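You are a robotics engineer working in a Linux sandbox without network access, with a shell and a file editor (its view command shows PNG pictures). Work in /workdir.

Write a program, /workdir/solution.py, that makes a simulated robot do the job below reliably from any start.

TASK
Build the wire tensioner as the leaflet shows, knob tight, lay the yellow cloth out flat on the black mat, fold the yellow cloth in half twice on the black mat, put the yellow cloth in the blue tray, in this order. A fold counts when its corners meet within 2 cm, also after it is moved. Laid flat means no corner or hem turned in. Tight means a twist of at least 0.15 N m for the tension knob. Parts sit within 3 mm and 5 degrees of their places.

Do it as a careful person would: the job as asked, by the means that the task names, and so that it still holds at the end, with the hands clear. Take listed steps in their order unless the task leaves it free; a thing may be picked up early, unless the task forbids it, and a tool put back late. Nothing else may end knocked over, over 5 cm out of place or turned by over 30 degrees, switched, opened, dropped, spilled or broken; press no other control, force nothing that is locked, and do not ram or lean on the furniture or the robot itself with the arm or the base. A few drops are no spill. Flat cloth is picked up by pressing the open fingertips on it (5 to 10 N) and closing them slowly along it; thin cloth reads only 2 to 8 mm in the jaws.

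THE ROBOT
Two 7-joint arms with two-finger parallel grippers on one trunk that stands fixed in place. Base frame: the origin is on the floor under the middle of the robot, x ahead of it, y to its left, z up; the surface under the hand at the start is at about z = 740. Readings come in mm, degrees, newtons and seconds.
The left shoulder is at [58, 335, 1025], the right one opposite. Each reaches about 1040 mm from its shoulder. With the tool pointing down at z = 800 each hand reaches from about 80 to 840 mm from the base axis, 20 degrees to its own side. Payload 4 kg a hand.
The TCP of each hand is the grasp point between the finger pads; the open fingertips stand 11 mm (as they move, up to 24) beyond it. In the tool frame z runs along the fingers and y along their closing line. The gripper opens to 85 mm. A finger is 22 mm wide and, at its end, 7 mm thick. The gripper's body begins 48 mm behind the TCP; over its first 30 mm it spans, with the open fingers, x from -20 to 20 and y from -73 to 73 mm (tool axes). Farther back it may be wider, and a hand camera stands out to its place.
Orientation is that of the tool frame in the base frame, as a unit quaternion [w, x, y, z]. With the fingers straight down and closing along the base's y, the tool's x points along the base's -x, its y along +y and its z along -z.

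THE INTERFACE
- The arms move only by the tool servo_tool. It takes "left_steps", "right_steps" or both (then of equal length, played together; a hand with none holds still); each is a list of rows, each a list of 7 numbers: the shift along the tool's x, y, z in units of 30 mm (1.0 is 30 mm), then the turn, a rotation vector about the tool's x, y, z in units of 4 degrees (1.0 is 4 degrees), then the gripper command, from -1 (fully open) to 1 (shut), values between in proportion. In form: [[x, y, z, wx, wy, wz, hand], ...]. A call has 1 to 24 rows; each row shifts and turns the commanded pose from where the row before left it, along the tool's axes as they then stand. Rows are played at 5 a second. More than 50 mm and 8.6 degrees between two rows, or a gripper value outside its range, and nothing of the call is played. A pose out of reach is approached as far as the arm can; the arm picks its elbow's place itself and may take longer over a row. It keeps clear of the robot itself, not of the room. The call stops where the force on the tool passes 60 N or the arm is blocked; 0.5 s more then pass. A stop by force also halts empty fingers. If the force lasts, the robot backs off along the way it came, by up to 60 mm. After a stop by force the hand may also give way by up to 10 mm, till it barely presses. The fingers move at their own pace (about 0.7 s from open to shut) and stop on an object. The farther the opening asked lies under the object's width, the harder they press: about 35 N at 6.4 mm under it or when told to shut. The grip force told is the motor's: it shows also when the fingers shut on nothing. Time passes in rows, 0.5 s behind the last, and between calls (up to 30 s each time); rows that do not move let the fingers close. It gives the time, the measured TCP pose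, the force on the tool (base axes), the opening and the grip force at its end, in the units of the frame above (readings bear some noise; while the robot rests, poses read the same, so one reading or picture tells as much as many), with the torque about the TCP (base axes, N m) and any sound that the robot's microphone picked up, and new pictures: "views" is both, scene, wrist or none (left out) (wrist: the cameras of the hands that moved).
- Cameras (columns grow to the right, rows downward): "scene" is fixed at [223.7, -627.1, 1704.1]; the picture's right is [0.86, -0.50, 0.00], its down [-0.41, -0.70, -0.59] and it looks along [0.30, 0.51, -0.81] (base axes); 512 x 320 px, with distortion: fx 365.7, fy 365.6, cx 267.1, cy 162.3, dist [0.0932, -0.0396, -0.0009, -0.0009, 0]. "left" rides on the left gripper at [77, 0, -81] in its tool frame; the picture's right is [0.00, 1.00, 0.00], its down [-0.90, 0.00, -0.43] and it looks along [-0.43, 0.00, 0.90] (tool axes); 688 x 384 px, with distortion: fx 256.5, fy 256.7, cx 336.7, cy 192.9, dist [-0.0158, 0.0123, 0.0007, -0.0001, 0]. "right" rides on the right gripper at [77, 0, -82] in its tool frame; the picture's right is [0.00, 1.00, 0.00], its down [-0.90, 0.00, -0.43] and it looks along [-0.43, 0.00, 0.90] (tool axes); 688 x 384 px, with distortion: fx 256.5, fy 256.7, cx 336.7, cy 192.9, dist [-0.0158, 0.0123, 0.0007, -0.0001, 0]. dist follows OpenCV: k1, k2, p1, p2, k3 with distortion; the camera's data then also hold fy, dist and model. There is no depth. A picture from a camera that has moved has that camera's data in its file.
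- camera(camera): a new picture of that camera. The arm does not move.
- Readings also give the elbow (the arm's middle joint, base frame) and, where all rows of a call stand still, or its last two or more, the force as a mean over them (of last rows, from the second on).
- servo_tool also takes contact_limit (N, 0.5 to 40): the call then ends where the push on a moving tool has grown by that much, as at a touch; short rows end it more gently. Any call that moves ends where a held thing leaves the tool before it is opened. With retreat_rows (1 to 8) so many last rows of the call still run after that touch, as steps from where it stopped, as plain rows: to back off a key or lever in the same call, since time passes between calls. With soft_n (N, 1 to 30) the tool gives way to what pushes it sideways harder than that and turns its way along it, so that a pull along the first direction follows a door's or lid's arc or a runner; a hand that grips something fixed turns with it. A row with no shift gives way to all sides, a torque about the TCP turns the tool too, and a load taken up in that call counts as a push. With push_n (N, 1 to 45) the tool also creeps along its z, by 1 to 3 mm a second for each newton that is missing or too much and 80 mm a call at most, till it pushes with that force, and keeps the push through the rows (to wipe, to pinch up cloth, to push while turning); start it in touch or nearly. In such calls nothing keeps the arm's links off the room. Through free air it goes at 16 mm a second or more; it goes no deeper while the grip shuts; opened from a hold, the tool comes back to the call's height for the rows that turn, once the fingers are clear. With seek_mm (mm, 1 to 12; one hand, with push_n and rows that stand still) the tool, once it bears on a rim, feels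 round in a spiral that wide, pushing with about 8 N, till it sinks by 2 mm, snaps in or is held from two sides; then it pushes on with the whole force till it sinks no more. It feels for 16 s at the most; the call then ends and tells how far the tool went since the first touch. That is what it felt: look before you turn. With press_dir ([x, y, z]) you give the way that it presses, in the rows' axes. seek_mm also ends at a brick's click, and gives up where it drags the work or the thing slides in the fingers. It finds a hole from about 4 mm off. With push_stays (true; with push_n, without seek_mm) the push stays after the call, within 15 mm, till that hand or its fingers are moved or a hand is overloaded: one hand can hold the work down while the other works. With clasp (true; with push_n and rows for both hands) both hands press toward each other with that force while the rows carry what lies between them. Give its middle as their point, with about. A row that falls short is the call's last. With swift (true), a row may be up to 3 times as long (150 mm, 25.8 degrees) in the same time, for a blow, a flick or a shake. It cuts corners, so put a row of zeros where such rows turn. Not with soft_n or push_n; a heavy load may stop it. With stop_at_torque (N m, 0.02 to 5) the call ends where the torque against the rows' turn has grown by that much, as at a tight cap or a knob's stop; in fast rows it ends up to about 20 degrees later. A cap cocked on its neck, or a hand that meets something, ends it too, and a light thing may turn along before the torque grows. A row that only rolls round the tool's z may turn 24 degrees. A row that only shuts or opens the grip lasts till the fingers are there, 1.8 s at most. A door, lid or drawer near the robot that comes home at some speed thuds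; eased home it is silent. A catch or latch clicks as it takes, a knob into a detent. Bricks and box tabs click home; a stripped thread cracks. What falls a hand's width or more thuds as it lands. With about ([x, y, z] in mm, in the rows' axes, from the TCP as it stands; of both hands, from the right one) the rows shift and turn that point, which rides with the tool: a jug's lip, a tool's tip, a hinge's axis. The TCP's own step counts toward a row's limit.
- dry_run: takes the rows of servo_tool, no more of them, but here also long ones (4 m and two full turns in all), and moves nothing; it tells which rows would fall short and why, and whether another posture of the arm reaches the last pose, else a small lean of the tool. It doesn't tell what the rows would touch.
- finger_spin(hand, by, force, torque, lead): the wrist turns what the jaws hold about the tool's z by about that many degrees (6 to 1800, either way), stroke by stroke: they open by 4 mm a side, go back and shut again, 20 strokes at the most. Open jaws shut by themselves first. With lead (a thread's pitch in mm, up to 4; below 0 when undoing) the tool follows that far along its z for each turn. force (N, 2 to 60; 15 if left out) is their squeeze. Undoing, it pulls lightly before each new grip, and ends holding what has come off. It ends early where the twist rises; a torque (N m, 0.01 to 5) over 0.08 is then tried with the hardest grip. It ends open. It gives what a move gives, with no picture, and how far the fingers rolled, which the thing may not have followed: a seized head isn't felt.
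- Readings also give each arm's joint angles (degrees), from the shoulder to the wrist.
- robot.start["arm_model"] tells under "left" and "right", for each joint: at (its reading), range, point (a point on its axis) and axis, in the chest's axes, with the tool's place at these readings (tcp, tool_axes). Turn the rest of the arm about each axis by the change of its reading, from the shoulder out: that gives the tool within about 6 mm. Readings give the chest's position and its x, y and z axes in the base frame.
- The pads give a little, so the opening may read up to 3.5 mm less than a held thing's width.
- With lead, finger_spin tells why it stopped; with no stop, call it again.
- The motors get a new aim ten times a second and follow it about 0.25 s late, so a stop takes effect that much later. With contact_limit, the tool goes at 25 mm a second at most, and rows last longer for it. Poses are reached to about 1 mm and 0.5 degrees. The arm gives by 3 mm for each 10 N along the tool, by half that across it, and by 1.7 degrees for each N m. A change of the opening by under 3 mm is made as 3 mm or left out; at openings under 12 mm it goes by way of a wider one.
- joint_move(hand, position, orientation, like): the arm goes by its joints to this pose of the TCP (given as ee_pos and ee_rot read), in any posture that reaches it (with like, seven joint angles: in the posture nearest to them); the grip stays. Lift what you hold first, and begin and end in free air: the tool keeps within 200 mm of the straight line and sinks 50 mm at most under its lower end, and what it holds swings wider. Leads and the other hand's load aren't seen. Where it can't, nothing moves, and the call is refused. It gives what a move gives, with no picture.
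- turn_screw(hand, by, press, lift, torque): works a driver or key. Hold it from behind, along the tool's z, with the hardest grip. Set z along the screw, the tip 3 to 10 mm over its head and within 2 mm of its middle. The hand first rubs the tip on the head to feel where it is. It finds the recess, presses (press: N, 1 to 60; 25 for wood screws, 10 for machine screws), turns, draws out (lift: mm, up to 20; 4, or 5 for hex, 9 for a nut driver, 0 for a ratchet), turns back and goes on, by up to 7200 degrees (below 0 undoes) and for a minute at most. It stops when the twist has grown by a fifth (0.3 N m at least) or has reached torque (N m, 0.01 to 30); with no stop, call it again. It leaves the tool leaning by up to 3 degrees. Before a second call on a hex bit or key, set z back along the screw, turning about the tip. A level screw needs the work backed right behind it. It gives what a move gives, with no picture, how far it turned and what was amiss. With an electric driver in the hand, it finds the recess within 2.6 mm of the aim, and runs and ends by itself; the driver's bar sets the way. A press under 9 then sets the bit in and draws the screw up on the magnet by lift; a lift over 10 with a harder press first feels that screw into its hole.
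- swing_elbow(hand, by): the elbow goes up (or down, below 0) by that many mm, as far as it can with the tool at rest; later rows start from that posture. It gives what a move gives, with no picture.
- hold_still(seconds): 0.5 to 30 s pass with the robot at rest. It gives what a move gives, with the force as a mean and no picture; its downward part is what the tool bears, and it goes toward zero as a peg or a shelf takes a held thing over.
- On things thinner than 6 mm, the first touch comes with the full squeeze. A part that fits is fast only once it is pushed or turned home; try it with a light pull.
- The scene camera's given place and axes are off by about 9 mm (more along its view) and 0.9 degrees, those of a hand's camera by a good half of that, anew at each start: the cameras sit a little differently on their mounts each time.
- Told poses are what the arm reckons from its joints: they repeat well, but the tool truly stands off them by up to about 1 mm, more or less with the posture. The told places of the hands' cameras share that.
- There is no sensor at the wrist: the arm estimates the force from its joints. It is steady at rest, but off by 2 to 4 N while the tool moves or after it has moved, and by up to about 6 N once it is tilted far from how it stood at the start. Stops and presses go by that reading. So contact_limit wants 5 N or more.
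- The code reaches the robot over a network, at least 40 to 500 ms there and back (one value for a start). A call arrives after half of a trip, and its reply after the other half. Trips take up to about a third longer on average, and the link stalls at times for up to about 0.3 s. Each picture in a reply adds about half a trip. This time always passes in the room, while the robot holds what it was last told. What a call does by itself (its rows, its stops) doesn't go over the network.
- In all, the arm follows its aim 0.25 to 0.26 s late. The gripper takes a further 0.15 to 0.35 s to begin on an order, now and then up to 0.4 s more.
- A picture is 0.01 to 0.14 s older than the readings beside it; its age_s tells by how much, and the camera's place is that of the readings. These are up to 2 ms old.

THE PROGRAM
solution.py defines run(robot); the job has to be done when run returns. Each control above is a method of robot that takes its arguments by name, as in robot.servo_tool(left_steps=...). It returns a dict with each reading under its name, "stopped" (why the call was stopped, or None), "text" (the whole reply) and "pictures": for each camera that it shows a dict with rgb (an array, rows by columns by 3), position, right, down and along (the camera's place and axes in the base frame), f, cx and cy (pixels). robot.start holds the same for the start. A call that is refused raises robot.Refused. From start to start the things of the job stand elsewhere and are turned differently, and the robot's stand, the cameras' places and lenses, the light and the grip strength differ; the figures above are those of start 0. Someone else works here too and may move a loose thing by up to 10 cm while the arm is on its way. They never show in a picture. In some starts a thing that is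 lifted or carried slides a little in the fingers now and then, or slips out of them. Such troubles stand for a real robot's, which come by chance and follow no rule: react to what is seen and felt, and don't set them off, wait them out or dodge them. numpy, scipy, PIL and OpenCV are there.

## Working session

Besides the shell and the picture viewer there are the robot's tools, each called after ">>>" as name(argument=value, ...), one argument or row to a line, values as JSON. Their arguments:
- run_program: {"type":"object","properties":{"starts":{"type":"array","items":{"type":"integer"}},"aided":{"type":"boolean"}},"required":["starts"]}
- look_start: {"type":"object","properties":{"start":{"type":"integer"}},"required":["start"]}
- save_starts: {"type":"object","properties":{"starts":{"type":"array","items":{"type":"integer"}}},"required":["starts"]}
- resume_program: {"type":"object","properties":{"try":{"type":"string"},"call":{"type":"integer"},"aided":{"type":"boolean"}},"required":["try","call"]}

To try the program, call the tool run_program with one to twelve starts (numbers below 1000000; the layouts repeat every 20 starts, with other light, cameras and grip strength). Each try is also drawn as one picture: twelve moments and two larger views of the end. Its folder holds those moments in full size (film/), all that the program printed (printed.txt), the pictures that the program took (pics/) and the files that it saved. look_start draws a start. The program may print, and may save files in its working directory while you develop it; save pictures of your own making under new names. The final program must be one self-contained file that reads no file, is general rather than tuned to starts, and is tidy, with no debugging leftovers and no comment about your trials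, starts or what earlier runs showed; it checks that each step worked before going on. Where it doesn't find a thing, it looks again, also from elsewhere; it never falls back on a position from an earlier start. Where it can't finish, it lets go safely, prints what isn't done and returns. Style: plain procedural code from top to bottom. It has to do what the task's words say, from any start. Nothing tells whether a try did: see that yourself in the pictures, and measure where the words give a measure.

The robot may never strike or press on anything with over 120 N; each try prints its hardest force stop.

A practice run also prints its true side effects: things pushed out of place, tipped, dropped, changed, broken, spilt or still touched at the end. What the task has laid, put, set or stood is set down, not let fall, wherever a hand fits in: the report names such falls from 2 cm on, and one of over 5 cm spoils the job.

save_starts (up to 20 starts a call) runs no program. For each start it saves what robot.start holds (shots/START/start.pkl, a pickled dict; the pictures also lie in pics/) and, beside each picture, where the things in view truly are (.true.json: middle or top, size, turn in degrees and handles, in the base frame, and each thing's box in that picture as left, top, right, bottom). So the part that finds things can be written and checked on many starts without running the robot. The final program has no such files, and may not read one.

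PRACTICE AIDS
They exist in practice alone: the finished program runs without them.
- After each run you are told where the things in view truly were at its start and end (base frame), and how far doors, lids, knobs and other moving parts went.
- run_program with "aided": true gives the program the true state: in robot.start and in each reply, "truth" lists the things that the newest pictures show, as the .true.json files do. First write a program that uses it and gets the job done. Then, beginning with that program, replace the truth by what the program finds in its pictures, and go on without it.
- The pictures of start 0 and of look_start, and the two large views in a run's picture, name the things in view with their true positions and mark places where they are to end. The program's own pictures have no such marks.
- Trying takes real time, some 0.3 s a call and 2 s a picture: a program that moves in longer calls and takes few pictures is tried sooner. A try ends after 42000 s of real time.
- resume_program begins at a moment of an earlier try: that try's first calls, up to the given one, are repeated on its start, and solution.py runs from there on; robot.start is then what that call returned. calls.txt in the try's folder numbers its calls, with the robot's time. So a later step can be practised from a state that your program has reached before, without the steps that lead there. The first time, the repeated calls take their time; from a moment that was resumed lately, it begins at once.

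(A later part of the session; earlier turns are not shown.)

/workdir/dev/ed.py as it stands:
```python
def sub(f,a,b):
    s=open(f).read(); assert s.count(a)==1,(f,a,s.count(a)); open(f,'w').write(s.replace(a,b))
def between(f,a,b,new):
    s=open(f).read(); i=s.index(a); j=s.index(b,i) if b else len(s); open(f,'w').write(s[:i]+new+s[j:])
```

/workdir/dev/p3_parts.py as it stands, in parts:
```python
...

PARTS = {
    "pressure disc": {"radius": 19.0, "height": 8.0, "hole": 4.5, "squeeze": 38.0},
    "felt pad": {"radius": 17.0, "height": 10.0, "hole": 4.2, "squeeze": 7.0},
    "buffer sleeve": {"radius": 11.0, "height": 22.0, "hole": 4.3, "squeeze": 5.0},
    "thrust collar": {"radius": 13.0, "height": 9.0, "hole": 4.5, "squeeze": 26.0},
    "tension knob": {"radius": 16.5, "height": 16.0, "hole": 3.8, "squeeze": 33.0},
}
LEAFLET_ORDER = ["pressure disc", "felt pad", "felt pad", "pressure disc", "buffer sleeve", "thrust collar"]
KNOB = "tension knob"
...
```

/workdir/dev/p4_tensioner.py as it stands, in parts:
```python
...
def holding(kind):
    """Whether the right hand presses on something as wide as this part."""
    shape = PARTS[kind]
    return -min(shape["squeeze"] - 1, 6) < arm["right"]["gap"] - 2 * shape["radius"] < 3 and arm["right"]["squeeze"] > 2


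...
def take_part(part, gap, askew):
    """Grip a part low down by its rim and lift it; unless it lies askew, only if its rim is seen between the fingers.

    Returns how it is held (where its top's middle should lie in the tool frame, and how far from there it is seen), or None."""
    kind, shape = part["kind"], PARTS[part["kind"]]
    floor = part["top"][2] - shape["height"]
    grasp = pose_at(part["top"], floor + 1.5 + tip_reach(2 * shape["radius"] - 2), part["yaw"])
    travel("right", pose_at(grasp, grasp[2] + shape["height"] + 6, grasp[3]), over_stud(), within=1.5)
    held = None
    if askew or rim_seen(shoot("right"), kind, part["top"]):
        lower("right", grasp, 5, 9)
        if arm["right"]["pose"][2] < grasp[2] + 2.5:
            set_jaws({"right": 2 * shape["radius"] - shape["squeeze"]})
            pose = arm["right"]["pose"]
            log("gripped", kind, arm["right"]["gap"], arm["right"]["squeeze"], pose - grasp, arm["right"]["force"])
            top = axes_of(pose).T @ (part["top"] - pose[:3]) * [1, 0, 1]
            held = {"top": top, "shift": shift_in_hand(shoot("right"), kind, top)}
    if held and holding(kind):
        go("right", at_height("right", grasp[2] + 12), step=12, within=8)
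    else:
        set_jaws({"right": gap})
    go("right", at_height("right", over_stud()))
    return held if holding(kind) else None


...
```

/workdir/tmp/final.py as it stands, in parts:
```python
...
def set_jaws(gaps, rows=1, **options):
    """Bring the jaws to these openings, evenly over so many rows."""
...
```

```bash
cd /workdir/dev; mkdir -p old/ctx19; cp p[0-9]*.py cl.py old/ctx19/; python3 - <<'E'
from ed import *
between('p3_parts.py','PARTS = {','LEAFLET_ORDER','''PARTS = {
    "pressure disc": {"radius": 19.0, "height": 8.0, "hole": 4.5, "jaws": 0.0, "gives": 6.0},
    "felt pad": {"radius": 17.0, "height": 10.0, "hole": 4.2, "jaws": 22.0, "gives": 11.0},
    "buffer sleeve": {"radius": 11.0, "height": 22.0, "hole": 4.3, "jaws": 15.5, "gives": 5.5},
    "thrust collar": {"radius": 13.0, "height": 9.0, "hole": 4.5, "jaws": 0.0, "gives": 6.0},
    "tension knob": {"radius": 16.5, "height": 16.0, "hole": 3.8, "jaws": 0.0, "gives": 6.0},
}
''')
sub('p4_tensioner.py','return -min(shape["squeeze"] - 1, 6) < arm','return -shape["gives"] < arm')
sub('p4_tensioner.py','set_jaws({"right": 2 * shape["radius"] - shape["squeeze"]})','set_jaws({"right": shape["jaws"]})')
E
cat ed.py; grep -n '"squeeze"' p*.py; sed -n 4,14p p3_parts.py; cat p6_handling.py
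```

```text
def sub(f,a,b):
    s=open(f).read(); assert s.count(a)==1,(f,a,s.count(a)); open(f,'w').write(s.replace(a,b))
def between(f,a,b,new):
    s=open(f).read(); i=s.index(a); j=s.index(b,i) if b else len(s); open(f,'w').write(s[:i]+new+s[j:])
p1_core.py:131:            state["squeeze"] = reply[hand + "_gripper_force"]
p4_tensioner.py:106:    return -shape["gives"] < arm["right"]["gap"] - 2 * shape["radius"] < 3 and arm["right"]["squeeze"] > 2
p4_tensioner.py:143:            log("gripped", kind, arm["right"]["gap"], arm["right"]["squeeze"], pose - grasp, arm["right"]["force"])

PARTS = {
    "pressure disc": {"radius": 19.0, "height": 8.0, "hole": 4.5, "jaws": 0.0, "gives": 6.0},
    "felt pad": {"radius": 17.0, "height": 10.0, "hole": 4.2, "jaws": 22.0, "gives": 11.0},
    "buffer sleeve": {"radius": 11.0, "height": 22.0, "hole": 4.3, "jaws": 15.5, "gives": 5.5},
    "thrust collar": {"radius": 13.0, "height": 9.0, "hole": 4.5, "jaws": 0.0, "gives": 6.0},
    "tension knob": {"radius": 16.5, "height": 16.0, "hole": 3.8, "jaws": 0.0, "gives": 6.0},
}
LEAFLET_ORDER = ["pressure disc", "felt pad", "felt pad", "pressure disc", "buffer sleeve", "thrust collar"]
KNOB = "tension knob"
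HOLE_RADIUS = 4.7


# ---------------------------------------------------------------- handling the cloth

PINCH_GAP, PINCH_INSET, PINCH_FORCE = 48.0, 12, 9.0
ROUNDS = 200
BOXES = {"tray": ((220, 240), 25), "tub": ((150, 170), 40)}


def pinch_from(place, direction, share=1.0, gap=PINCH_GAP):
    """A pinch with one fingertip at this place and the other a gap away; share is how much of the way the first one sweeps."""
    return {"at": place + gap / 2 * unit(direction), "line": bearing(direction), "gap": gap, "share": share}


def pinch_along_hem(stretch, inward):
    """A pinch that gathers the corner at the start of a stretch of outline along its hem."""
    along = unit(stretch[PINCH_INSET + 48] - stretch[PINCH_INSET])
    return pinch_from(stretch[PINCH_INSET] + 9 * unit(inward - along * (inward @ along)), along)


def pinch_across_tip(outline, index, gap=PINCH_GAP):
    """A pinch that takes a point of the outline from both sides."""
    before, after = outline.take([index - 35, index + 35], 0, mode="wrap")
    across = unit(after - before)
    inward = heading(bearing(across) + 90)
    middle = (before + after) / 2
    middle = middle + max(20 - (middle - outline[index]) @ inward, 0) * inward
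    return pinch_from(middle - gap / 2 * across, across, 0.5, gap)


def pinches_at(outline, index):
    """The ways to pinch a tip of the outline: along the hem that follows it or the one before it, and across it if it is narrow."""
    hems = [outline.take(index + sense * np.arange(70), 0, mode="wrap") for sense in (1, -1)]
    if distance(hems[0][60], hems[1][60]) < 62:
        return [pinch_across_tip(outline, index)] * 2
    return [pinch_along_hem(hem, heading(bearing(hem[60] - hem[0]) + turn)) for hem, turn in zip(hems, (90, -90))]


def room_at(xy, yaw, gap):
    """The least distance from a hand that works on the mat here to the things that stand round it."""
    low, tall = foot_obstacles()
    return room_for_hand(xy, yaw, gap, low + [(world["rims"], 8)], tall + [(world["leaflet"], -35)])


def fit_hand(hand, pinch, turn, goal):
    """The pinch with a yaw at which this hand can make it and then bring it, turned by so much, to the goal; or None."""
    options = []
    for yaw in np.arange(-540, 540, 180) + (pinch["line"] + 90) % 180:
        strain = max(abs(yaw - middle_yaw(hand, pinch["at"])), abs(yaw + turn - middle_yaw(hand, goal)))
        room = room_at(pinch["at"], yaw, pinch["gap"])
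        if strain < 163 and room > 4 and reaches(hand, tip_pose(hand, pinch["at"], 0, yaw, level=pinch["gap"] > 0)):
            room = min(room, *(room_at(goal + (x, 0), yaw + turn, pinch["gap"]) for x in (-40, 0, 40)))
            options.append((strain + 4 * max(25 - room, 0), yaw))
    return dict(pinch, yaw=min(options)[1]) if options else None


def sweep_jaws(pinches, opening, force):
    """Shut or open the jaws slowly with the fingertips pressed on the cloth, each finger going its share of the way."""
    steps = {}
    for hand, pinch in pinches.items():
        shares = np.concatenate([np.zeros(3), np.linspace(0, 1, 12), [1]])
        gaps = (pinch["gap"] + 6) * shares if opening else pinch["gap"] * (1 - shares)
        drift = (pinch["share"] - 0.5) * np.sign(heading(pinch["line"]) @ heading(pinch["yaw"] + 90))
        steps[hand + "_steps"] = [[0.0, float(drift * (before - gap) / 30), 0.0, 0.0, 0.0, 0.0, grip_for(gap)]
                                  for before, gap in zip(gaps, gaps[1:])]
        arm[hand]["grip"] = grip_for(gaps[-1])
    if note(bot.servo_tool(**steps, push_n=force))["stopped"]:
        set_jaws({hand: pinch["gap"] * opening for hand, pinch in pinches.items()}, 5)


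def fingertips(hand):
    """The place over which the hand's shut fingertips stand."""
    return (arm[hand]["pose"][:3] + tip_reach(0) * axes_of(arm[hand]["pose"])[:, 2])[:2]


def gripping(hands):
    return all(0.6 < arm[hand]["gap"] < 30 for hand in hands)


def hover(pinches, height):
    for hand, pinch in pinches.items():
        arm[hand]["grip"] = grip_for(pinch["gap"])
    poses = {hand: tip_pose(hand, pinch["at"], height, pinch["yaw"], level=True) for hand, pinch in pinches.items()}
    return cross_over(poses, over_stud(), step=48)


def pinch_up(pinches, above=28):
    """Press the open fingertips on the cloth and shut them along it. Returns whether every hand has hold of it."""
    if not hover(pinches, above):
        log("hover missed", [(arm[h]["pose"], pinches[h]) for h in pinches])
        return False
    follow({hand: [tip_pose(hand, pinch["at"], 1, pinch["yaw"], level=True)] for hand, pinch in pinches.items()}, 5, contact_limit=8)
    sweep_jaws(pinches, False, PINCH_FORCE)
    log("pinched", [(h, arm[h]["gap"], arm[h]["pose"].round()) for h in pinches])
    return gripping(pinches)


def finger_pose(xy, height, gap, yaw, lean, toward):
    """The pose with the inner edge of the fingertip that lies toward this side this high over a place."""
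    pose = pose_at(xy, world["mat_z"] + height, yaw, lean)
    axes = axes_of(pose)
    pose[:3] -= tip_reach(gap) * axes[:, 2] + gap / 2 * axes[:, 1] * np.sign(axes[:2, 1] @ toward)
    return pose


def work_jaws(hand, pose_for, gaps, **options):
    """Take the jaws from the first of these openings through the others, the hand moving as the poses that go with them do."""
    arm[hand]["grip"] = grip_for(gaps[-1])
    rows = [row_between(pose_for(before), pose_for(gap), grip_for(gap)) for before, gap in zip(gaps, gaps[1:])]
    if note(bot.servo_tool(**{hand + "_steps": rows}, **options))["stopped"]:
        set_jaws({hand: gaps[-1]})


def take_folded_edge(hand, spot, inward, yaw, first, layers):
    """Set one fingertip on a spot of the cloth and sweep the folded edge up against it with the other. Returns whether it is held.

    The hand leans just so much that the one finger bears the load while the other skims the mat."""
    def pose_for(gap, height=0.0):
        return finger_pose(spot, height, gap, yaw, lean_toward(inward, min(np.degrees(0.9 * layers / (gap + 7)), 10)), inward)

    arm[hand]["grip"] = grip_for(first)
    if not travel(hand, pose_for(first, 40), over_stud(), step=48):
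        return False
    lower(hand, pose_for(first, 2), 5, 8)
    work_jaws(hand, pose_for, [first] * 3 + list(np.linspace(first, 0, 15)) + [0], push_n=8)
    log("edge", arm[hand]["gap"]); shoot(hand, "edge")
    return gripping([hand])


def carry(stations, step, holders=None):
    """Take the held cloth through these stations, each a pose for every hand.

    Returns whether the hands, or the holders among them, have come to the last one and still hold it."""
    hands = list(stations[0])
    for attempt in range(5):
        stopped = follow({hand: [poses[hand] for poses in stations] for hand in hands}, step) or ""
        for hand in hands:
            if "left the tool" in stopped and hand + " hand" in stopped:
                set_jaws({hand: 33})
        misses = [max(miss(hand, poses[hand]) for hand in hands) for poses in stations]
        if misses[-1] < 10 or not gripping(holders or hands):
            break
        log("short", [(stations[-1][h].round(), arm[h]["pose"].round(), arm[h]["joints"].round()) for h in hands], DBG["reply"]["text"].split("time_s")[0][:200])
        stations = stations[min(np.argmin(misses) + attempt % 2, len(stations) - 1):]
    return gripping(holders or hands) and misses[-1] < 25


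def let_go():
    """Set down on the mat whatever the hands still hold, and open them."""
    holders = [hand for hand in HANDS if gripping([hand])]
    if len(holders) == 1 and arm[holders[0]]["pose"][2] > world["mat_z"] + 50:
        hand = holders[0]
        other = HANDS[hand == "left"]
        park(other)
        drape(hand, arm[hand]["pose"][3], arm[hand]["pose"][2] - world["mat_z"])
    elif holders:
        follow({hand: [tip_pose(hand, arm[hand]["pose"], 8, arm[hand]["pose"][3])] for hand in holders}, 20, contact_limit=8)
    set_jaws({hand: 60 for hand in HANDS})


# ---------------------------------------------------------------- laying the cloth out flat

def drape_line(hand):
    """Where this hand ends when it drapes the cloth across the mat, and the direction in which it goes."""
    middle = world["mat"]["middle"]
    return np.array([min(middle[0] + 150, 700), middle[1] + 10 + 130 * SIDE[hand]]), heading(38 * SIDE[hand])


def drape(hand, yaw, length):
    """Let the cloth hang from one hand and trail it out over the mat, so that its lowest corner ends up showing."""
    end, way = drape_line(hand)
    run = min(length + 110, 500)
    here = arm[hand]["pose"]
    lifted = [tip_pose(hand, here, 150, here[3]), tip_pose(hand, (here[:2] + end - run * way) / 2, length, (here[3] + yaw) / 2)]
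    lifted = [pose for pose in lifted if pose[2] > here[2]]
    stations = [(run, length), (run - 45, length - 25), (45, 45), (0, 6)]
    carry([{hand: pose} for pose in lifted + [tip_pose(hand, end - back * way, height, yaw) for back, height in stations]], 35)
    world["last held"] = [end]
    set_jaws({hand: 50})


def heap_in(picture, centre, half):
    """The outline of the heap of cloth in this picture, or None."""
    outline = cloth_in([picture], centre, half, 20)
    return outline if outline is not None and area_of(outline) > 6000 else None


def box_in(picture, name, centre, half):
    """The rim of the blue tray or of the white tub in this picture, or None."""
    sides, height = BOXES[name]
    rgb, valid, origin = top_view(picture, centre, half, world["table"] + height, 2.0)
    red, _, blue = np.moveaxis(np.log(blur(rgb, 0.8) + 4), -1, 0)
    wooden = valid & (red - blue > 0.2)
    if not wooden.any():
        return None
    red, blue = red - np.median(red[wooden]), blue - np.median(blue[wooden])
    pale, bluish = valid & (blue > 0.47) & (red > -0.12), valid & (blue - red > 0.78)
    labels, count = ndimage.label(closed(opened(bluish, 1), 5) if name == "tray" else closed(pale, 2))
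    for label in range(1, count + 1):
        box = rectangle_of(labels == label, origin, 2.0)
        if np.abs(np.sort(box["sides"]) - sides).max() < 25:
            return box
    return None


def note_rim(box):
    """Add a box's rim to the things that the fingers keep off."""
    if box is not None:
        corners = cv2.boxPoints((tuple(box["middle"]), tuple(box["sides"]), box["yaw"]))
        world["rims"] = np.vstack([world["rims"], *np.linspace(corners, np.roll(corners, 1, 0), 60)])


def find_heap():
    """Look over the table for the cloth. Returns the hand on its side, and its outline."""
    for hand, y in (("left", 340), ("left", 120), ("left", 540), ("right", -150), ("right", -400)):
        xy = np.array([min(world["mat"]["middle"][0], 540), world["mat"]["middle"][1] + y])
        arm[hand]["grip"] = -1.0
        park(HANDS[hand == "left"])
        travel(hand, viewing_pose(xy, world["table"] + 440, 90 * SIDE[hand], 10), over_stud(), step=48, within=15)
        picture = shoot(hand)
        heap = heap_in(picture, xy + (80, 0), 400)
        note_rim(box_in(picture, "tray", xy, 400))
        if heap is not None:
            note_rim(box_in(picture, "tub", heap.mean(0), 220))
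            return hand, heap
    raise Trouble("the yellow cloth was not found")


def corner_pinch(hand, heap, inset):
    """Look from straight above at the heap's near corner on the mat's side. Returns a pinch there, clear of all rims, or None."""
    outward = heading(-135 * SIDE[hand])
    corner = heap[np.argmax(heap @ outward)]
    for _ in range(4):
        yaw = wrist_yaws(hand, corner, bearing(heap.mean(0) - corner) + 90 * SIDE[hand], 360.0) or [180 * SIDE[hand]]
        travel(hand, viewing_pose(corner, world["table"] + 270, yaw[0], 15), over_stud(), step=48, within=15)
        heap = heap_in(shoot(hand), corner, 300)
        if heap is None:
            return None
        before, corner = corner, heap[np.argmax(heap @ outward - 0.2 * np.linalg.norm(heap - corner, axis=1))]
        if distance(corner, before) < 20:
            inward = unit(heap.mean(0) - corner)
            pinch = max((pinch_from(corner + on * inward, inward) for on in range(inset, inset + 140, 4)),
                        key=lambda p: min(room_for_hand(p["at"], p["line"] + 90, p["gap"] + 16, [(world["rims"], 0)], []), 4))
            log("inset", inset, round(distance(pinch["at"], corner) - 24))
            return dict(pinch, yaw=yaw[0] + wrap(pinch["line"] + 90 - yaw[0], 180))
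    return None


def fetch_cloth():
    """Pinch the heap by a corner and tow it out over the mat, so that the hems beside that corner come to lie straight."""
    for attempt in range(8):
        hand, heap = find_heap()
        pinch = corner_pinch(hand, heap, 20 + 7 * attempt)
        if pinch is None:
            continue
        if pinch_up({hand: pinch}, 60):
            start = pinch["at"]
            end = np.array([min(world["mat"]["middle"][0] + 20, 560), world["mat"]["middle"][1] - 150 * SIDE[hand]])
            turn = wrap(bearing(start - end) - pinch["line"])
            stations = ((0, 60, 0), (0.12, 130, 0), (0.55, 130, 0), (0.9, 65, 10), (1.06, 50, 30), (1, 8, 30))
            if carry([{hand: tip_pose(hand, start + share * (end - start), height, pinch["yaw"] + min(2 * share, 1) * turn,
                                      lean=lean_toward(end - start, lean))} for share, height, lean in stations], 25):
                set_jaws({hand: 50})
                world["last held"] = [end]
                return
        let_go()
    raise Trouble("the yellow cloth could not be picked up")


def cloth_middle(depth, width, way):
    """Where the middle of a cloth this deep and wide should lie: on the mat, with room ahead of the hem that is held."""
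    mat = world["mat"]
    play = np.maximum((mat["sides"] - (depth, width)) / 2 - 16, 0)
    wanted = (min(mat["middle"][0] + way * (150 - depth / 2), 560), max(mat["middle"][1] + 15, 30))
< truncated lines 293-312 >
...toward +y."""
    return {hand: tip_pose(hand, middle + half * heading(turn + 90 * SIDE[hand]), height, yaws[hand] + turn, level, lean) for hand in HANDS}


def held_pair():
    """The middle between both hands' fingertips, half their distance, how far the pair is turned, and their yaws if it were not."""
    left, right = map(fingertips, HANDS)
    turn = wrap(bearing(left - right) - 90)
    return (left + right) / 2, distance(left, right) / 2, turn, {hand: arm[hand]["pose"][3] - turn for hand in HANDS}


def lift_pair(goal, goal_turn, height, taut):
    """Raise the cloth between both hands and bring it, hanging free, over the goal. Returns whether they still hold it.

    If it slips from one hand before it has left the mat, the other lays it back."""
    middle, half, turn, yaws = held_pair()
    via = (middle + world["mat"]["middle"]) / 2 if distance(middle, goal) > 150 else middle
    count, lying = int(abs(goal_turn - turn) // 25) + 1, pair_poses(middle, half, turn, 6, yaws)
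    half += taut
    stations = [pair_poses((middle + via) / 2, half, turn, 0.45 * height, yaws), pair_poses(via, half, turn, height, yaws)]
    for share in np.arange(1, count + 1) / count:
        stations.append(pair_poses(via + share * (goal - via), half, turn + share * (goal_turn - turn), height, yaws))
    if carry(stations, 35):
        return True
    if arm["left"]["pose"][2] < world["mat_z"] + 0.85 * height:
        follow({hand: [lying[hand]] for hand in HANDS}, 25)
    return False


def draw_taut(height, longest):
    """Draw the hands apart, at most this far, till the cloth pulls. Returns half the distance at which it is just taut."""
    middle, half, turn, yaws = held_pair()
    if 2 * half < longest:
        follow({hand: [pose] for hand, pose in pair_poses(middle, longest / 2, turn, height, yaws).items()}, 4, contact_limit=5)
    log("taut", round(half), round(held_pair()[1]), round(longest / 2), [(arm[h]["force"][1], arm[h]["gap"]) for h in HANDS])
    return max(held_pair()[1] - 8, half)


def spread(job):
    """Lift the cloth by two pinches, touch it down on a shallow slope and trail it out over the mat.

    Returns whether it was held by the ends of a diagonal."""
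    pinches, depth, ridges, forward = job["pinches"], job["depth"], job["ridges"], np.array([job["way"], 0.0])
    limit = 175 if job["way"] > 0 else world["mat"]["middle"][0] + 222
    start = job["middle"] - min(job["way"] * (job["middle"][0] - limit), depth / 2 + 110) * forward
    hanging = depth - PINCH_GAP - 7 if ridges else min(depth + 31, LONG_SIDE - 9)
    taut = np.clip((LONG_SIDE + SHORT_SIDE - depth - 14 - distance(*(pinch["at"] for pinch in pinches.values()))) / 2, 0, 20)
    if not (pinch_up(pinches) and lift_pair(start, 0, hanging + 16, taut if ridges else 0)):
        let_go()
        return False
    _, half, _, yaws = held_pair()
    if ridges:
        yaws = {hand: yaw + wrap(90 - yaw, 180) for hand, yaw in yaws.items()}
    else:
        beyond = sum(PINCH_INSET + PINCH_GAP if pinch["share"] == 1 else 22 for pinch in pinches.values())
        half = draw_taut(hanging + 16, np.hypot(LONG_SIDE, SHORT_SIDE) - beyond - 30)
        depth = 240 if 2 * half + beyond > 385 else LONG_SIDE if 2 * half + beyond < 318 else SHORT_SIDE
        hanging = depth - 9
        log("span", round(2 * half + beyond), job["depth"], depth)
    end = job["middle"] + (hanging - depth / 2) * forward
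    while half > 80 and min(room_at(end - back * forward + (0, SIDE[hand] * half), yaws[hand], PINCH_GAP)
                            for hand in HANDS for back in (0, 50)) < 6:
        half -= 10

    def poses(stations):
        return [pair_poses(end - back * forward, half, 0, height, yaws, height < 50, lean_toward(forward, lean))
                for back, height, lean in stations]

    run = distance(start, end)
    trailing = poses([(run, hanging + 16, 0), (0.9 * hanging + 0.1 * run, hanging - 14, 0), (55, 45, 0), (0, 28, 0)])
    landing = poses([(0, 24, 25), (4, 7, 25), (7, 5, 12), (7, 4, 0)] if ridges else [(-4, 3, 0)])
    if not (carry(trailing, 25) and carry(landing, 8)):
        let_go()
        return False
    sweep_jaws(pinches, True, 3)
    world["last held"] = [end + (depth - hanging) * forward + (0, SIDE[hand] * half) for hand in HANDS]
    return depth < SHORT_SIDE


def press_and_draw(spots, shifts, force=6):
    """Press each hand's shut fingers on a spot of the cloth and draw it along the mat."""
    poses, moves = {}, {hand: np.pad(shifts[hand], (0, 4)) for hand in HANDS}
    for hand in HANDS:
        press = fit_hand(hand, {"at": spots[hand], "line": bearing(shifts[hand]), "gap": 0}, 0, spots[hand] + shifts[hand])
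        if press is None:
            log("no draw", hand, spots[hand])
            return
        ends = [tip_pose(hand, spots[hand] + share * shifts[hand], 1, press["yaw"]) - share * moves[hand] for share in (0, 1)]
        poses[hand], arm[hand]["grip"] = max(ends, key=lambda pose: np.hypot(*pose[4:])), 1.0
    if cross_over({hand: pose + (0, 0, 27, 0, 0, 0) for hand, pose in poses.items()}, over_stud(), step=48):
        follow({hand: [pose] for hand, pose in poses.items()}, 5, contact_limit=8)
        follow({hand: [arm[hand]["pose"]] * 3 + [arm[hand]["pose"] + moves[hand]] for hand in HANDS}, 4, push_n=force)
        log("drawn", [arm[h]["force"] for h in HANDS], [arm[h]["joints"][[3, 5]] for h in HANDS])
    else: log("hover missed in draw", poses)


def pull_hem(outline, far):
    """Press the shut fingers on both corners of the far or the near hem and draw the slack out of the cloth."""
    corners = corners_of(outline)
    ends = corners[[2, 1]] if far else corners[[3, 0]]
    across = unit(ends[0] - ends[1])
    outward = heading(bearing(across) + (-90 if far else 90))
    lacking = np.maximum(np.tile(full_sides(outline), 2) - sides_of(outline) - 4, 0)
    room = world["mat"]["sides"][0] / 2 - ((ends - world["mat"]["middle"]) @ outward).max()
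    overhang = max(8 - within_rectangle(corners[[3, 0]] if far else corners[[2, 1]], world["mat"]).min(), 0)
    pull = np.clip(lacking[::2].max() + 25 + overhang, 8, max(room - 10, 8)) * outward
    widen = min(lacking[1 if far else 3] / 2 + 2, 15) * across
    spots = {hand: end - 11 * outward - 14 * SIDE[hand] * across for hand, end in zip(HANDS, ends)}
    press_and_draw(spots, {hand: pull + SIDE[hand] * widen for hand in HANDS})


def from_last_hold(tip):
    return min((distance(tip["at"], place) for place in world["last held"]), default=LONG_SIDE)


def hem_spread(outline, tips, stalls):
    """The spread by the stretch of outline that looks most like a whole hem, or None.

    The more rounds have brought no gain, the more it shuns the corners that were held last."""
    jobs = []
    wide_open = share_of(outline) > 0.7
    for first in tips:
        for last in tips:
            stretch = stretch_of(outline, first, last)
            chord = distance(first["at"], last["at"])
            if not (170 < chord < LONG_SIDE + 15 and len(stretch) < min(1.6 * chord, LONG_SIDE + 40)):
                continue
            inward = inward_of(stretch)
            length = min((LONG_SIDE, SHORT_SIDE), key=lambda side: abs(side - len(stretch) + 3))
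            bulge = -((stretch - stretch[0]) @ inward).min()
            score = 1 / (1 + ((length - len(stretch)) / 50) ** 2 + (bulge / 25) ** 2)
            ridges = wide_open and chord > length - 45 and all(65 < tip["angle"] < 115 and tip["blunt"] < 10 for tip in (first, last))
            for tip in (first, last):
                score *= np.sqrt(tip["score"]) * (0.65 ** (1 + stalls) if from_last_hold(tip) < 75 else 1.0)
            pinches = [pinches_at(outline, first["index"])[bool(ridges)], pinches_at(outline, last["index"])[not ridges]]
            job = plan_spread(pinches, inward, LONG_SIDE + SHORT_SIDE - length, ridges)
            if job:
                jobs.append(dict(job, score=score * (1 - abs(job["turn"]) / 1000)))
    return max(jobs, key=lambda job: job["score"], default=None)


def diagonal_spread(outline):
    """The spread by the two ends of the cloth if it lies stretched out from corner to corner, or None."""
    apart = np.linalg.norm(outline[::3, None] - outline[None, ::3], axis=-1)
    ends = 3 * np.array(np.unravel_index(apart.argmax(), apart.shape))
    if apart.max() < 365:
        return None
    across = heading(bearing(outline[ends[0]] - outline[ends[1]]) + 90)
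    pairs = list(zip(pinches_at(outline, ends[0]), pinches_at(outline, ends[1])))
    jobs = (plan_spread(pair, sense * np.sign(across[0]) * across, 240) for sense in (-1, 1) for pair in pairs)
    return next(filter(None, jobs), None)


def drape_by_tip(outline, tips, skip):
    """Drape the cloth from a tip that is corner-like and far from its last hold, passing over so many of the best.

    Returns whether a hand could get at one."""
    tips = sorted(tips, key=lambda tip: -tip["score"] * from_last_hold(tip) ** 6)
    for tip, hand in product(tips[skip:] + tips, HANDS):
        end, way = drape_line(hand)
        turn = wrap(bearing(-way) - bearing(tip["inward"]))
        for pinch in filter(None, (fit_hand(hand, pinch, turn, end) for pinch in pinches_at(outline, tip["index"]))):
            park(HANDS[hand == "left"])
            if pinch_up({hand: pinch}):
                drape(hand, pinch["yaw"] + turn, 440)
            else:
                let_go()
            return True
    return False


def shows_ear(outline):
    corners = corners_of(outline)
    return any(6.5 < corner_end(outline, corners[k], outward_at(corners, k))[1] < 30 for k in range(4))


def ears_of(outline, least):
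    """Look at each corner from just outside it. Returns those that are turned in: hand, place, outward direction, depth."""
    corners, ears = corners_of(outline), []
    for pair in ((2, 1), (3, 0)):
        for hand in HANDS:
            arm[hand]["grip"] = -1.0
        cross_over({hand: viewing_pose(corners[k] + 40 * outward_at(corners, k), world["table"] + 260, 90 * SIDE[hand], 20)
                    for hand, k in zip(HANDS, pair)}, over_stud(), step=48, within=15)
        for hand, k in zip(HANDS, pair):
            seen, outward = cloth_in([shoot(hand)], corners[k], 110), outward_at(corners, k)
            end, missing = corner_end(outline if seen is None else seen, corners[k], outward)
            tear("corner", k, end, outward, missing)
            if least < missing < 30:
                ears.append((hand, end - max(12 - missing, 0) * outward, outward, max(missing, 12)))
    return ears


def nip_ear(hand, spot, yaw, height, rise):
    """Shut the jaws just clear of the cloth, on a tip that stands up from it, and rise toward the end. Returns their opening."""
    arm[hand]["grip"], low = grip_for(56), tip_pose(hand, spot, height, yaw, level=True)
    go(hand, tip_pose(hand, spot, 40, yaw, level=True))
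    go(hand, low, step=8, within=0.8)
    snap(hand, "down")
    work_jaws(hand, lambda gap: low + (0, 0, rise * max(1 - gap / 18, 0), 0, 0, 0), [*np.linspace(56, 0, 13), 0, 0])
    log("nip", arm[hand]["gap"]); snap(hand, "nipped")
    return arm[hand]["gap"]


def bend_back(hand, hinge, outward, depth, underneath):
    """Straighten a corner's tip that stays turned in, by bending it as far the other way.

    A tip that lies underneath is first brought to the top by turning the whole corner over."""
    pinch = fit_hand(hand, {"at": hinge, "line": bearing(outward), "gap": 56}, 0, hinge - 165 * outward)
    park(HANDS[hand == "left"])
    if pinch is None or not hover({hand: pinch}, 40):
        log("no room for ear")
        return
    yaw = pinch["yaw"]
    name_ear(hinge, outward)

    def along(*stations):
        carry([{hand: tip_pose(hand, hinge - back * outward, height, yaw, height < 10, lean_toward(outward, lean))}
               for back, height, lean in stations], 10)

    def let_fall(toward):
        work_jaws(hand, lambda gap: finger_pose(hinge, 0, gap, yaw, arm[hand]["pose"][4:], -toward), [0, 15, 30, 45, 45])
        go(hand, at_height(hand, arm[hand]["pose"][2] + 35), step=10)
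        snap(hand, "risen")

    if not underneath and 0.6 < nip_ear(hand, hinge, yaw, 3.5, 0) < 2.1:
        along((10, 25, 0), (45, 42, 0), (85, 20, 0), (92, 6, 0))
        along((80, 28, 0), (45, 42, -10), (16, 28, -25))
    if underneath and take_folded_edge(hand, hinge - (depth + 10) * outward, -outward, yaw, depth + 24, 1):
        along((depth + 25, 30, 0), (depth + 70, 42, 0), (depth + 128, 8, 0))
        let_fall(-outward)
        if nip_ear(hand, hinge - (2 * depth + 137) * outward, yaw, 5.5, 3.5) > 0.6:
            along((135, 38, 0), (70, 50, 0), (8, 20, 0), (0, 4, 0))
    let_fall(outward)


def lay_flat():
    """Work the cloth open on the mat till it lies flat. Returns its outline.

    Draped from a corner it shows the opposite one; spread by both it is a triangle; spread by a hem it opens."""
    best_share, stalls, drapes, bends, triangle, pulls = 0.0, 0, 0, 0, False, []
    while world["rounds"] < ROUNDS:
        world["rounds"] += 1
        outline = look_at_mat()
        tlog("VIEW")
        if outline is None or np.mean(within_rectangle(outline, world["mat"]) > -25) < 0.5:
            fetch_cloth()
            continue
        share = share_of(outline)
        if share > 0.8: log("true", *flatness())
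        ears = ears_of(outline, 9.5 if pulls else 6.5) if share > 0.87 and (lies_flat(outline) or shows_ear(outline)) else []
        if ears and bends < 6 and not (bends % 2 and pulls and share < 0.985):
            for ear in ears:
                bend_back(*ear, bends % 2)
            bends, pulls = bends + 1, pulls or [False, True]
            continue
        if not ears and lies_flat(outline) and on_mat(outline):
            return outline
        if share > 0.8 and pulls and (ears or corners_show(outline, 9)):
            log("pull", pulls)
            pull_hem(outline, pulls.pop())
            continue
        stalls = 0 if share > best_share + 0.02 else stalls + 1
        best_share = max(best_share, share)
        tips = tips_of(outline)
        hem = hem_spread(outline, tips, stalls)
        diagonal = None if triangle or share > 0.6 else diagonal_spread(outline)
        least = 0.03 if triangle or share > 0.6 else 0.6 if diagonal else 0.4
        job = hem if hem and hem["score"] > least else diagonal
        log("choice", round(share, 2), stalls, hem and round(hem["score"], 2), bool(diagonal), job and (job is hem, round(job["turn"]), job["way"], job["depth"], job["ridges"]))
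        if job and stalls < (6 if share > 0.8 else 3):
            triangle, bends, pulls = spread(job), 0, [job["way"] < 0, job["way"] > 0]
            continue
        if not drape_by_tip(outline, tips, drapes % 4 // 3):
            fetch_cloth()
        best_share, stalls, drapes, triangle, pulls = 0.0, 0, drapes + 1, False, []
    raise Trouble("the cloth does not lie flat")
```

```bash
cd /workdir/dev; cat p5_cloth.py; cat p8_job.py; cat cl.py c48.py
```

```text
# ---------------------------------------------------------------- seeing the cloth

LONG_SIDE, SHORT_SIDE = 340.0, 300.0


def yellow_in(picture, centre, half, z):
    """Where a top view shows the cloth's colour, where it is valid, and the place of each of its pixels."""
    rgb, valid, origin = top_view(picture, centre, half, z)
    places = origin + np.moveaxis(np.indices(valid.shape), 0, -1)
    red, green, blue = np.moveaxis(blur(rgb, 0.7) + 4, -1, 0)
    wood = world["wood"] + 4
    yellower = green - blue * wood[1] / wood[2]
    yellow = (yellower > 0.08 * green) & (ndimage.maximum_filter(yellower, 5) > 0.2 * green) & (green - blue > 15)
    warm = (red - blue > 0.25 * red) & (red - blue > 15) & (within_rectangle(places, world["mat"]) > 5)
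    past_blur = red - blue > 0.35 * ndimage.maximum_filter(red - blue, 5)
    return (yellow | warm) & past_blur & (red > green) & valid, valid, places


def cloth_in(pictures, centre, half, height=1.0):
    """The outline of the cloth, each spot taken from the nearest camera that sees it; None if there is hardly any."""
    yellow, nearest = False, np.inf
    for picture in pictures:
        seen, valid, places = yellow_in(picture, centre, half, world["mat_z"] + height)
        away = np.where(valid, np.linalg.norm(places - picture["position"][:2], axis=-1), np.inf)
        yellow, nearest = np.where(away < nearest, seen, yellow), np.minimum(away, nearest)
    patch = largest(closed(opened(yellow, 1), 3))
    return outline_of(patch, places[0, 0]) if patch.sum() > 2500 else None


def area_of(outline):
    return cv2.contourArea(np.float32(outline))


def share_of(outline):
    """How much of the open cloth's area the outline takes in."""
    return area_of(outline) / LONG_SIDE / SHORT_SIDE


def outline_of(patch, origin):
    """Points a millimetre apart round a patch, anticlockwise."""
    points = max(cv2.findContours(np.uint8(patch), cv2.RETR_EXTERNAL, cv2.CHAIN_APPROX_NONE)[0], key=len)[:, 0, ::-1]
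    points = ndimage.gaussian_filter1d(points + origin, 1.5, axis=0, mode="wrap")
    if cv2.contourArea(np.float32(points), oriented=True) < 0:
        points = points[::-1]
    points = np.vstack([points, points[:1]])
    run = np.append(0, np.cumsum(np.linalg.norm(np.diff(points, axis=0), axis=1)))
    return np.column_stack([np.interp(np.arange(0, run[-1], 1.0), run, points[:, k]) for k in (0, 1)])


def tips_of(outline):
    """The outline's pointed places, each with how much it looks like a corner of the cloth lying flat (0 to 1)."""
    ahead, behind = np.roll(outline, -22, 0) - outline, np.roll(outline, 22, 0) - outline
    angles = np.degrees(np.angle((behind @ [1, 1j]) / (ahead @ [1, 1j]))) % 360
    tips = []
    for index in np.flatnonzero((angles < 130) & (angles == ndimage.minimum_filter1d(angles, 45, mode="wrap"))):
        sides, middles, crooked = [], [], 0.0
        for way in (1, -1):
            points = outline.take(index + way * np.arange(5, 45), 0, mode="wrap")
            _, spread, axes = np.linalg.svd(points - points.mean(0), full_matrices=False)
            sides.append(axes[0] * np.sign(axes[0] @ (points[-1] - points[0])))
            middles.append(points.mean(0))
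            crooked += spread[1] / np.sqrt(len(points))
        angle = (bearing(sides[1]) - bearing(sides[0])) % 360
        run = np.linalg.lstsq(np.column_stack([sides[0], -sides[1]]), middles[1] - middles[0], rcond=None)[0]
        blunt = np.linalg.norm(outline - middles[0] - run[0] * sides[0], axis=1).min()
        doubt = (max(angle - 95, 0) / 15) ** 2 + (max(80 - angle, 0) / 50) ** 2 + (max(blunt - 2, 0) / 8) ** 2 + (crooked / 3) ** 2
        tips.append({"at": outline[index], "index": index, "angle": angle, "blunt": blunt, "score": 1 / (1 + doubt),
                     "inward": unit(unit(ahead[index]) + unit(behind[index]))})
    return tips


def stretch_of(outline, first, last):
    """The outline from one tip on to another."""
    return outline.take(first["index"] + np.arange((last["index"] - first["index"]) % len(outline) + 1), 0, mode="wrap")


def inward_of(stretch):
    """The direction from a stretch of outline into the cloth."""
    return heading(bearing(stretch[-1] - stretch[0]) + 90)


def corners_of(outline):
    """The four outermost points of an outline that is taken for a rectangle: near right, far right, far left, near left."""
    angle = wrap(cv2.minAreaRect(np.float32(outline))[2], 90)
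    return np.array([outline[np.argmax(outline @ heading(angle - 135 + 90 * k))] for k in range(4)])


def sides_of(outline):
    """The distances between those corners: right, far, left and near side."""
    corners = corners_of(outline)
    return np.linalg.norm(np.roll(corners, -1, 0) - corners, axis=1)


def full_sides(outline):
    """The cloth's own depth and width as it lies."""
    sides = sides_of(outline)
    return np.array((LONG_SIDE, SHORT_SIDE) if sides[0] + sides[2] > sides[1] + sides[3] else (SHORT_SIDE, LONG_SIDE))


def corners_show(outline, blunt):
    """Whether all four corners are square and no blunter than this."""
    tips = [tip for tip in tips_of(outline) if 65 < tip["angle"] < 112 and tip["blunt"] < blunt]
    return all(any(distance(tip["at"], corner) < 8 for tip in tips) for corner in corners_of(outline))


def outward_at(corners, k):
    return -unit(unit(corners[k - 1] - corners[k]) + unit(corners[k - 3] - corners[k]))


def corner_end(outline, near, outward):
    """The middle of the outline's end in this direction near a place, and how much of a square corner is missing there."""
    away = np.linalg.norm(outline - near, axis=1)
    points, side = outline[away < away.min() + 60], heading(bearing(outward) + 90)
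    reach = (points @ outward).max()
    across = points[points @ outward > reach - 7] @ side
    return reach * outward + (across.min() + across.max()) / 2 * side, np.ptp(across) / 2 - 7


def deepest_dent(outline):
    """How far the outline draws in from the lines between its corners."""
    frame = np.float32(corners_of(outline))
    return max(cv2.pointPolygonTest(frame, (float(x), float(y)), True) for x, y in outline[::3])


def lies_flat(outline):
    """Whether the outline is that of the whole cloth, with every corner and every hem out."""
    lacking = np.tile(full_sides(outline), 2) - sides_of(outline)
    log("flat?", lacking, corners_show(outline, 6), round(deepest_dent(outline), 1), round(area_of(outline) / LONG_SIDE / SHORT_SIDE, 3), [round(t["blunt"], 1) for t in tips_of(outline)])
    return corners_show(outline, 7) and lacking.max() < 12 and deepest_dent(outline) < 13 and share_of(outline) > 0.955


def on_mat(outline):
    return within_rectangle(outline, world["mat"]).min() > -2


def look_at_mat():
    """Look down on the mat with both hands. Returns the cloth's outline, or None."""
    poses = {}
    for hand in HANDS:
        arm[hand]["grip"] = -1.0
        xy = (min(world["mat"]["middle"][0], 560), world["mat"]["middle"][1] + 10 + 100 * SIDE[hand])
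        poses[hand] = viewing_pose(xy, world["table"] + 380, 90 * SIDE[hand], 10)
    if not cross_over(poses, over_stud(), step=48, within=15) or any(map(contorted, HANDS)):
        for hand in HANDS:
            park(hand)
        cross_over(poses, over_stud(), step=48, within=15)
    return cloth_in([shoot(hand) for hand in HANDS], world["mat"]["middle"], 330)


# ---------------------------------------------------------------- the job

ATTEMPTS = 10


def after(step, outline):
    """Do a step on the cloth and set down what is still held if it fails. Returns the cloth's outline on the mat."""
    if not step(outline):
        log("FAIL", step.__name__)
        let_go()
    return look_at_mat()


def fold_twice(outline):
    """Fold the flat cloth twice. Returns its outline, or None if a fold has come out badly."""
    outline = square_up(outline)
    if outline is None or share_of(outline) < 0.9:
        return None
    outline = after(first_fold, outline)
    peek("FOLD1", outline)
    if not is_strip(outline) or spread_of(settled_tips("right", outline, 1)[0]) > MEET:
        return None
    for _ in range(3):
        if is_strip(outline):
            world["last held"] = [corners_of(outline)[[0, 3]].mean(0)]
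            outline = after(second_fold, outline)
            peek("FOLD2", outline)
    if not is_packet(outline, 0.238):
        return None
    tips, hems = settled_tips("right", outline, 1)
    world["covered"] = ((tips[:, :2] - world["bottom corner"]) @ hems.T).max(0)
    return outline if corners_meet(tips, hems) else None


def lies_in_tray():
    """Whether the cloth lies in the tray with its corners together."""
    tray, picture = find_tray()
    outline = cloth_in([picture], tray["middle"], 200, 4)
    peek("TRAY", outline)
    log("inside", outline is not None and round(within_rectangle(outline, tray).min()))
    world["covered"] = world["covered"] + CREEP
    return is_packet(outline, 0.213) and within_rectangle(outline, tray).min() > -6 and corners_meet(*settled_tips("left", outline, 0))


def do_job(left_to_do):
    """Do the steps in their order, and keep the list of those that are not done."""
    survey()
    build_tensioner()
    del left_to_do[0]
    log("BUILT")
    fetch_cloth()
    cloth_steps = list(left_to_do)
    for _ in range(ATTEMPTS):
        left_to_do[:] = cloth_steps
        outline = lay_flat()
        log("FLAT")
        del left_to_do[0]
        outline = fold_twice(outline)
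        if outline is not None and put_in_tray(outline) and lies_in_tray():
            left_to_do.clear()
            return
        let_go()
    raise Trouble("the cloth's corners did not stay together")


def run(robot):
    global bot
    bot = robot
    begin(robot)
    note(robot.start)
    note_cameras(robot.start)
    left_to_do = ["build the tensioner", "lay the cloth out flat", "fold the cloth twice", "put the cloth in the tray"]
    try:
        do_job(left_to_do)
    except (Trouble, robot.Refused) as reason:
        print("Not done: %s (%s)." % (", ".join(left_to_do), reason))
        log("TROUBLE", reason)
        let_go()
    for hand in HANDS:
        park(hand)
    log("DONE", left_to_do)
def variant(robot):
    return int(abs(robot.start["left_ee_pos"][0] * 10 + robot.start["right_ee_pos"][1] * 10))
def tlog(tag):
    c = tcloth()
    if c: log(tag, c[0].round().astype(int).tolist(), c[1], c[2], [round(arm[h]["gap"], 1) for h in HANDS])
def apart():
    c = tcloth()[0]; d = lambda i, j: round(float(np.linalg.norm(c[i] - c[j])))
    return {"03": d(0, 3), "12": d(1, 2), "01": d(0, 1), "max": max(d(i, j) for i in range(4) for j in range(i))}
def tsee(tag, cam="right"):
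    truth_of(bot.camera(camera=cam)); tlog(tag)
def flatness():
    c, share, top = tcloth(); s = np.linalg.norm(np.roll(c, -1, 0) - c, axis=1)
    return "open %.2f top %.0f short" % (share, top - 742), (np.array([300, 340, 300, 340]) - s).round().astype(int).tolist()
def both(tag):
    for hand in HANDS: shoot(hand, tag)
def tshear():
    c = tcloth()[0][:, :2]; q = c - c.mean(0); c = c[[int(np.argmax(q @ k)) for k in ((-1, -1), (1, -1), (1, 1), (-1, 1))]]
    return shear_of(np.roll(c, int(distance(c[0], c[1]) > distance(c[1], c[2])), 0))
def closeups(corner, out, tag, views=((15, 150, 10), (85, 140, 20))):
    arm["left"]["grip"] = -1.0
    for n, (off, h, back) in enumerate(views):
        yaw = wrist_yaws("left", corner, out + 180, 360.0)
        if not yaw: continue
        pose = viewing_pose(corner + off * heading(out), world["table"] + h, yaw[0], back)
        if not reaches("left", pose) or room_for_hand(pose[:2], pose[3], 85, [], [(world["leaflet"], -35)]) < 8: log("no closeup", n); continue
        travel("left", pose, over_stud(), step=48, within=15); shoot("left", tag + "_d%d" % n)
def peek(tag, outline):
    if outline is None: return log(tag, None)
    if tag == "FOLD1" and tcloth(): name_layers(outline)
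    DBG["holder"] = "left"
    tlayers(tag, None)
def tbottom(bottom, hems):
    return (hems @ (bottom - tcloth()[0][DBG["order"][0]])[:2]).round()
def tlayers(tag, cam):
    if cam: shoot(cam, tag)
    if not tcloth(): return
    c = tcloth()[0]
    if "order" not in DBG: return tlog(tag)
    c = c[DBG["order"]]; far = heading(DBG["far"]); R = np.array([[*far, 0], [far[1], -far[0], 0], [0, 0, 1]]); f = lambda v: (v @ R.T).round().astype(int).tolist()
    h = DBG.get("holder", "left"); tip = arm[h]["pose"][:3] + 24.3 * axes_of(arm[h]["pose"])[:, 2]
    log(tag, c[0].round().astype(int).tolist(), f(c[1:] - c[0]), "tip", f(c[2:] - tip), "max", apart()["max"], "open", tcloth()[1], "top", tcloth()[2], "gap", [round(arm[h]["gap"], 1) for h in HANDS])
def name_layers(outline):
    c = tcloth()[0]; o = np.argsort(c[:, 1]); a, b = sorted(o[:2], key=lambda i: c[i, 2])
    near = lambda i: min(o[2:], key=lambda j: (abs(i - j) == 2))
    DBG["order"] = [a, b, near(b), near(a)]; k = corners_of(outline); DBG["far"] = bearing(k[1] - k[0]); DBG["holder"] = "left"
def tear(tag, k, end, outward, missing):
    if not tcloth(): return log(tag, k, round(missing, 1))
    t = tcloth()[0]; j = int(np.argmin([distance(end, q) for q in t]))
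    if j % 2 or missing > 5: log(tag, k, "own", j, "missing %.1f in %.0f z %.0f" % (missing, (end - t[j, :2]) @ outward, t[j, 2] - 743))
def rest(seconds=0.5):
    return note(bot.hold_still(seconds=seconds))
def snap(hand, tag):
    shoot(hand, tag); c = tcloth()
    if c:
        t = c[0][DBG["own"]]; tip = arm[hand]["pose"][:3] + 24.3 * axes_of(arm[hand]["pose"])[:, 2]; o = DBG["out"]
        f = lambda p: [round(float((p[:2] - DBG["hinge"]) @ o)), round(float((p[:2] - DBG["hinge"]) @ [-o[1], o[0]])), round(float(p[2] - 742))]
        log(tag, "corner", f(t), "hand", f(tip), "gap", arm[hand]["gap"], "opp", f(c[0][DBG["own"] - 2])[:2], c[1])
def name_ear(hinge, outward):
    t = tcloth()[0]; DBG.update(own=int(np.argmin([distance(hinge, q) for q in t])), hinge=hinge, out=outward)
CAP = 2300
_look, _lies = look_at_mat, lies_in_tray
def look_at_mat():
    if DBG["time"] > CAP: raise Trouble("time cap")
    return _look()
def lies_in_tray():
    good = _lies(); log("GOOD" if good else "BAD")
    return good and DBG["time"] > CAP - 450
```

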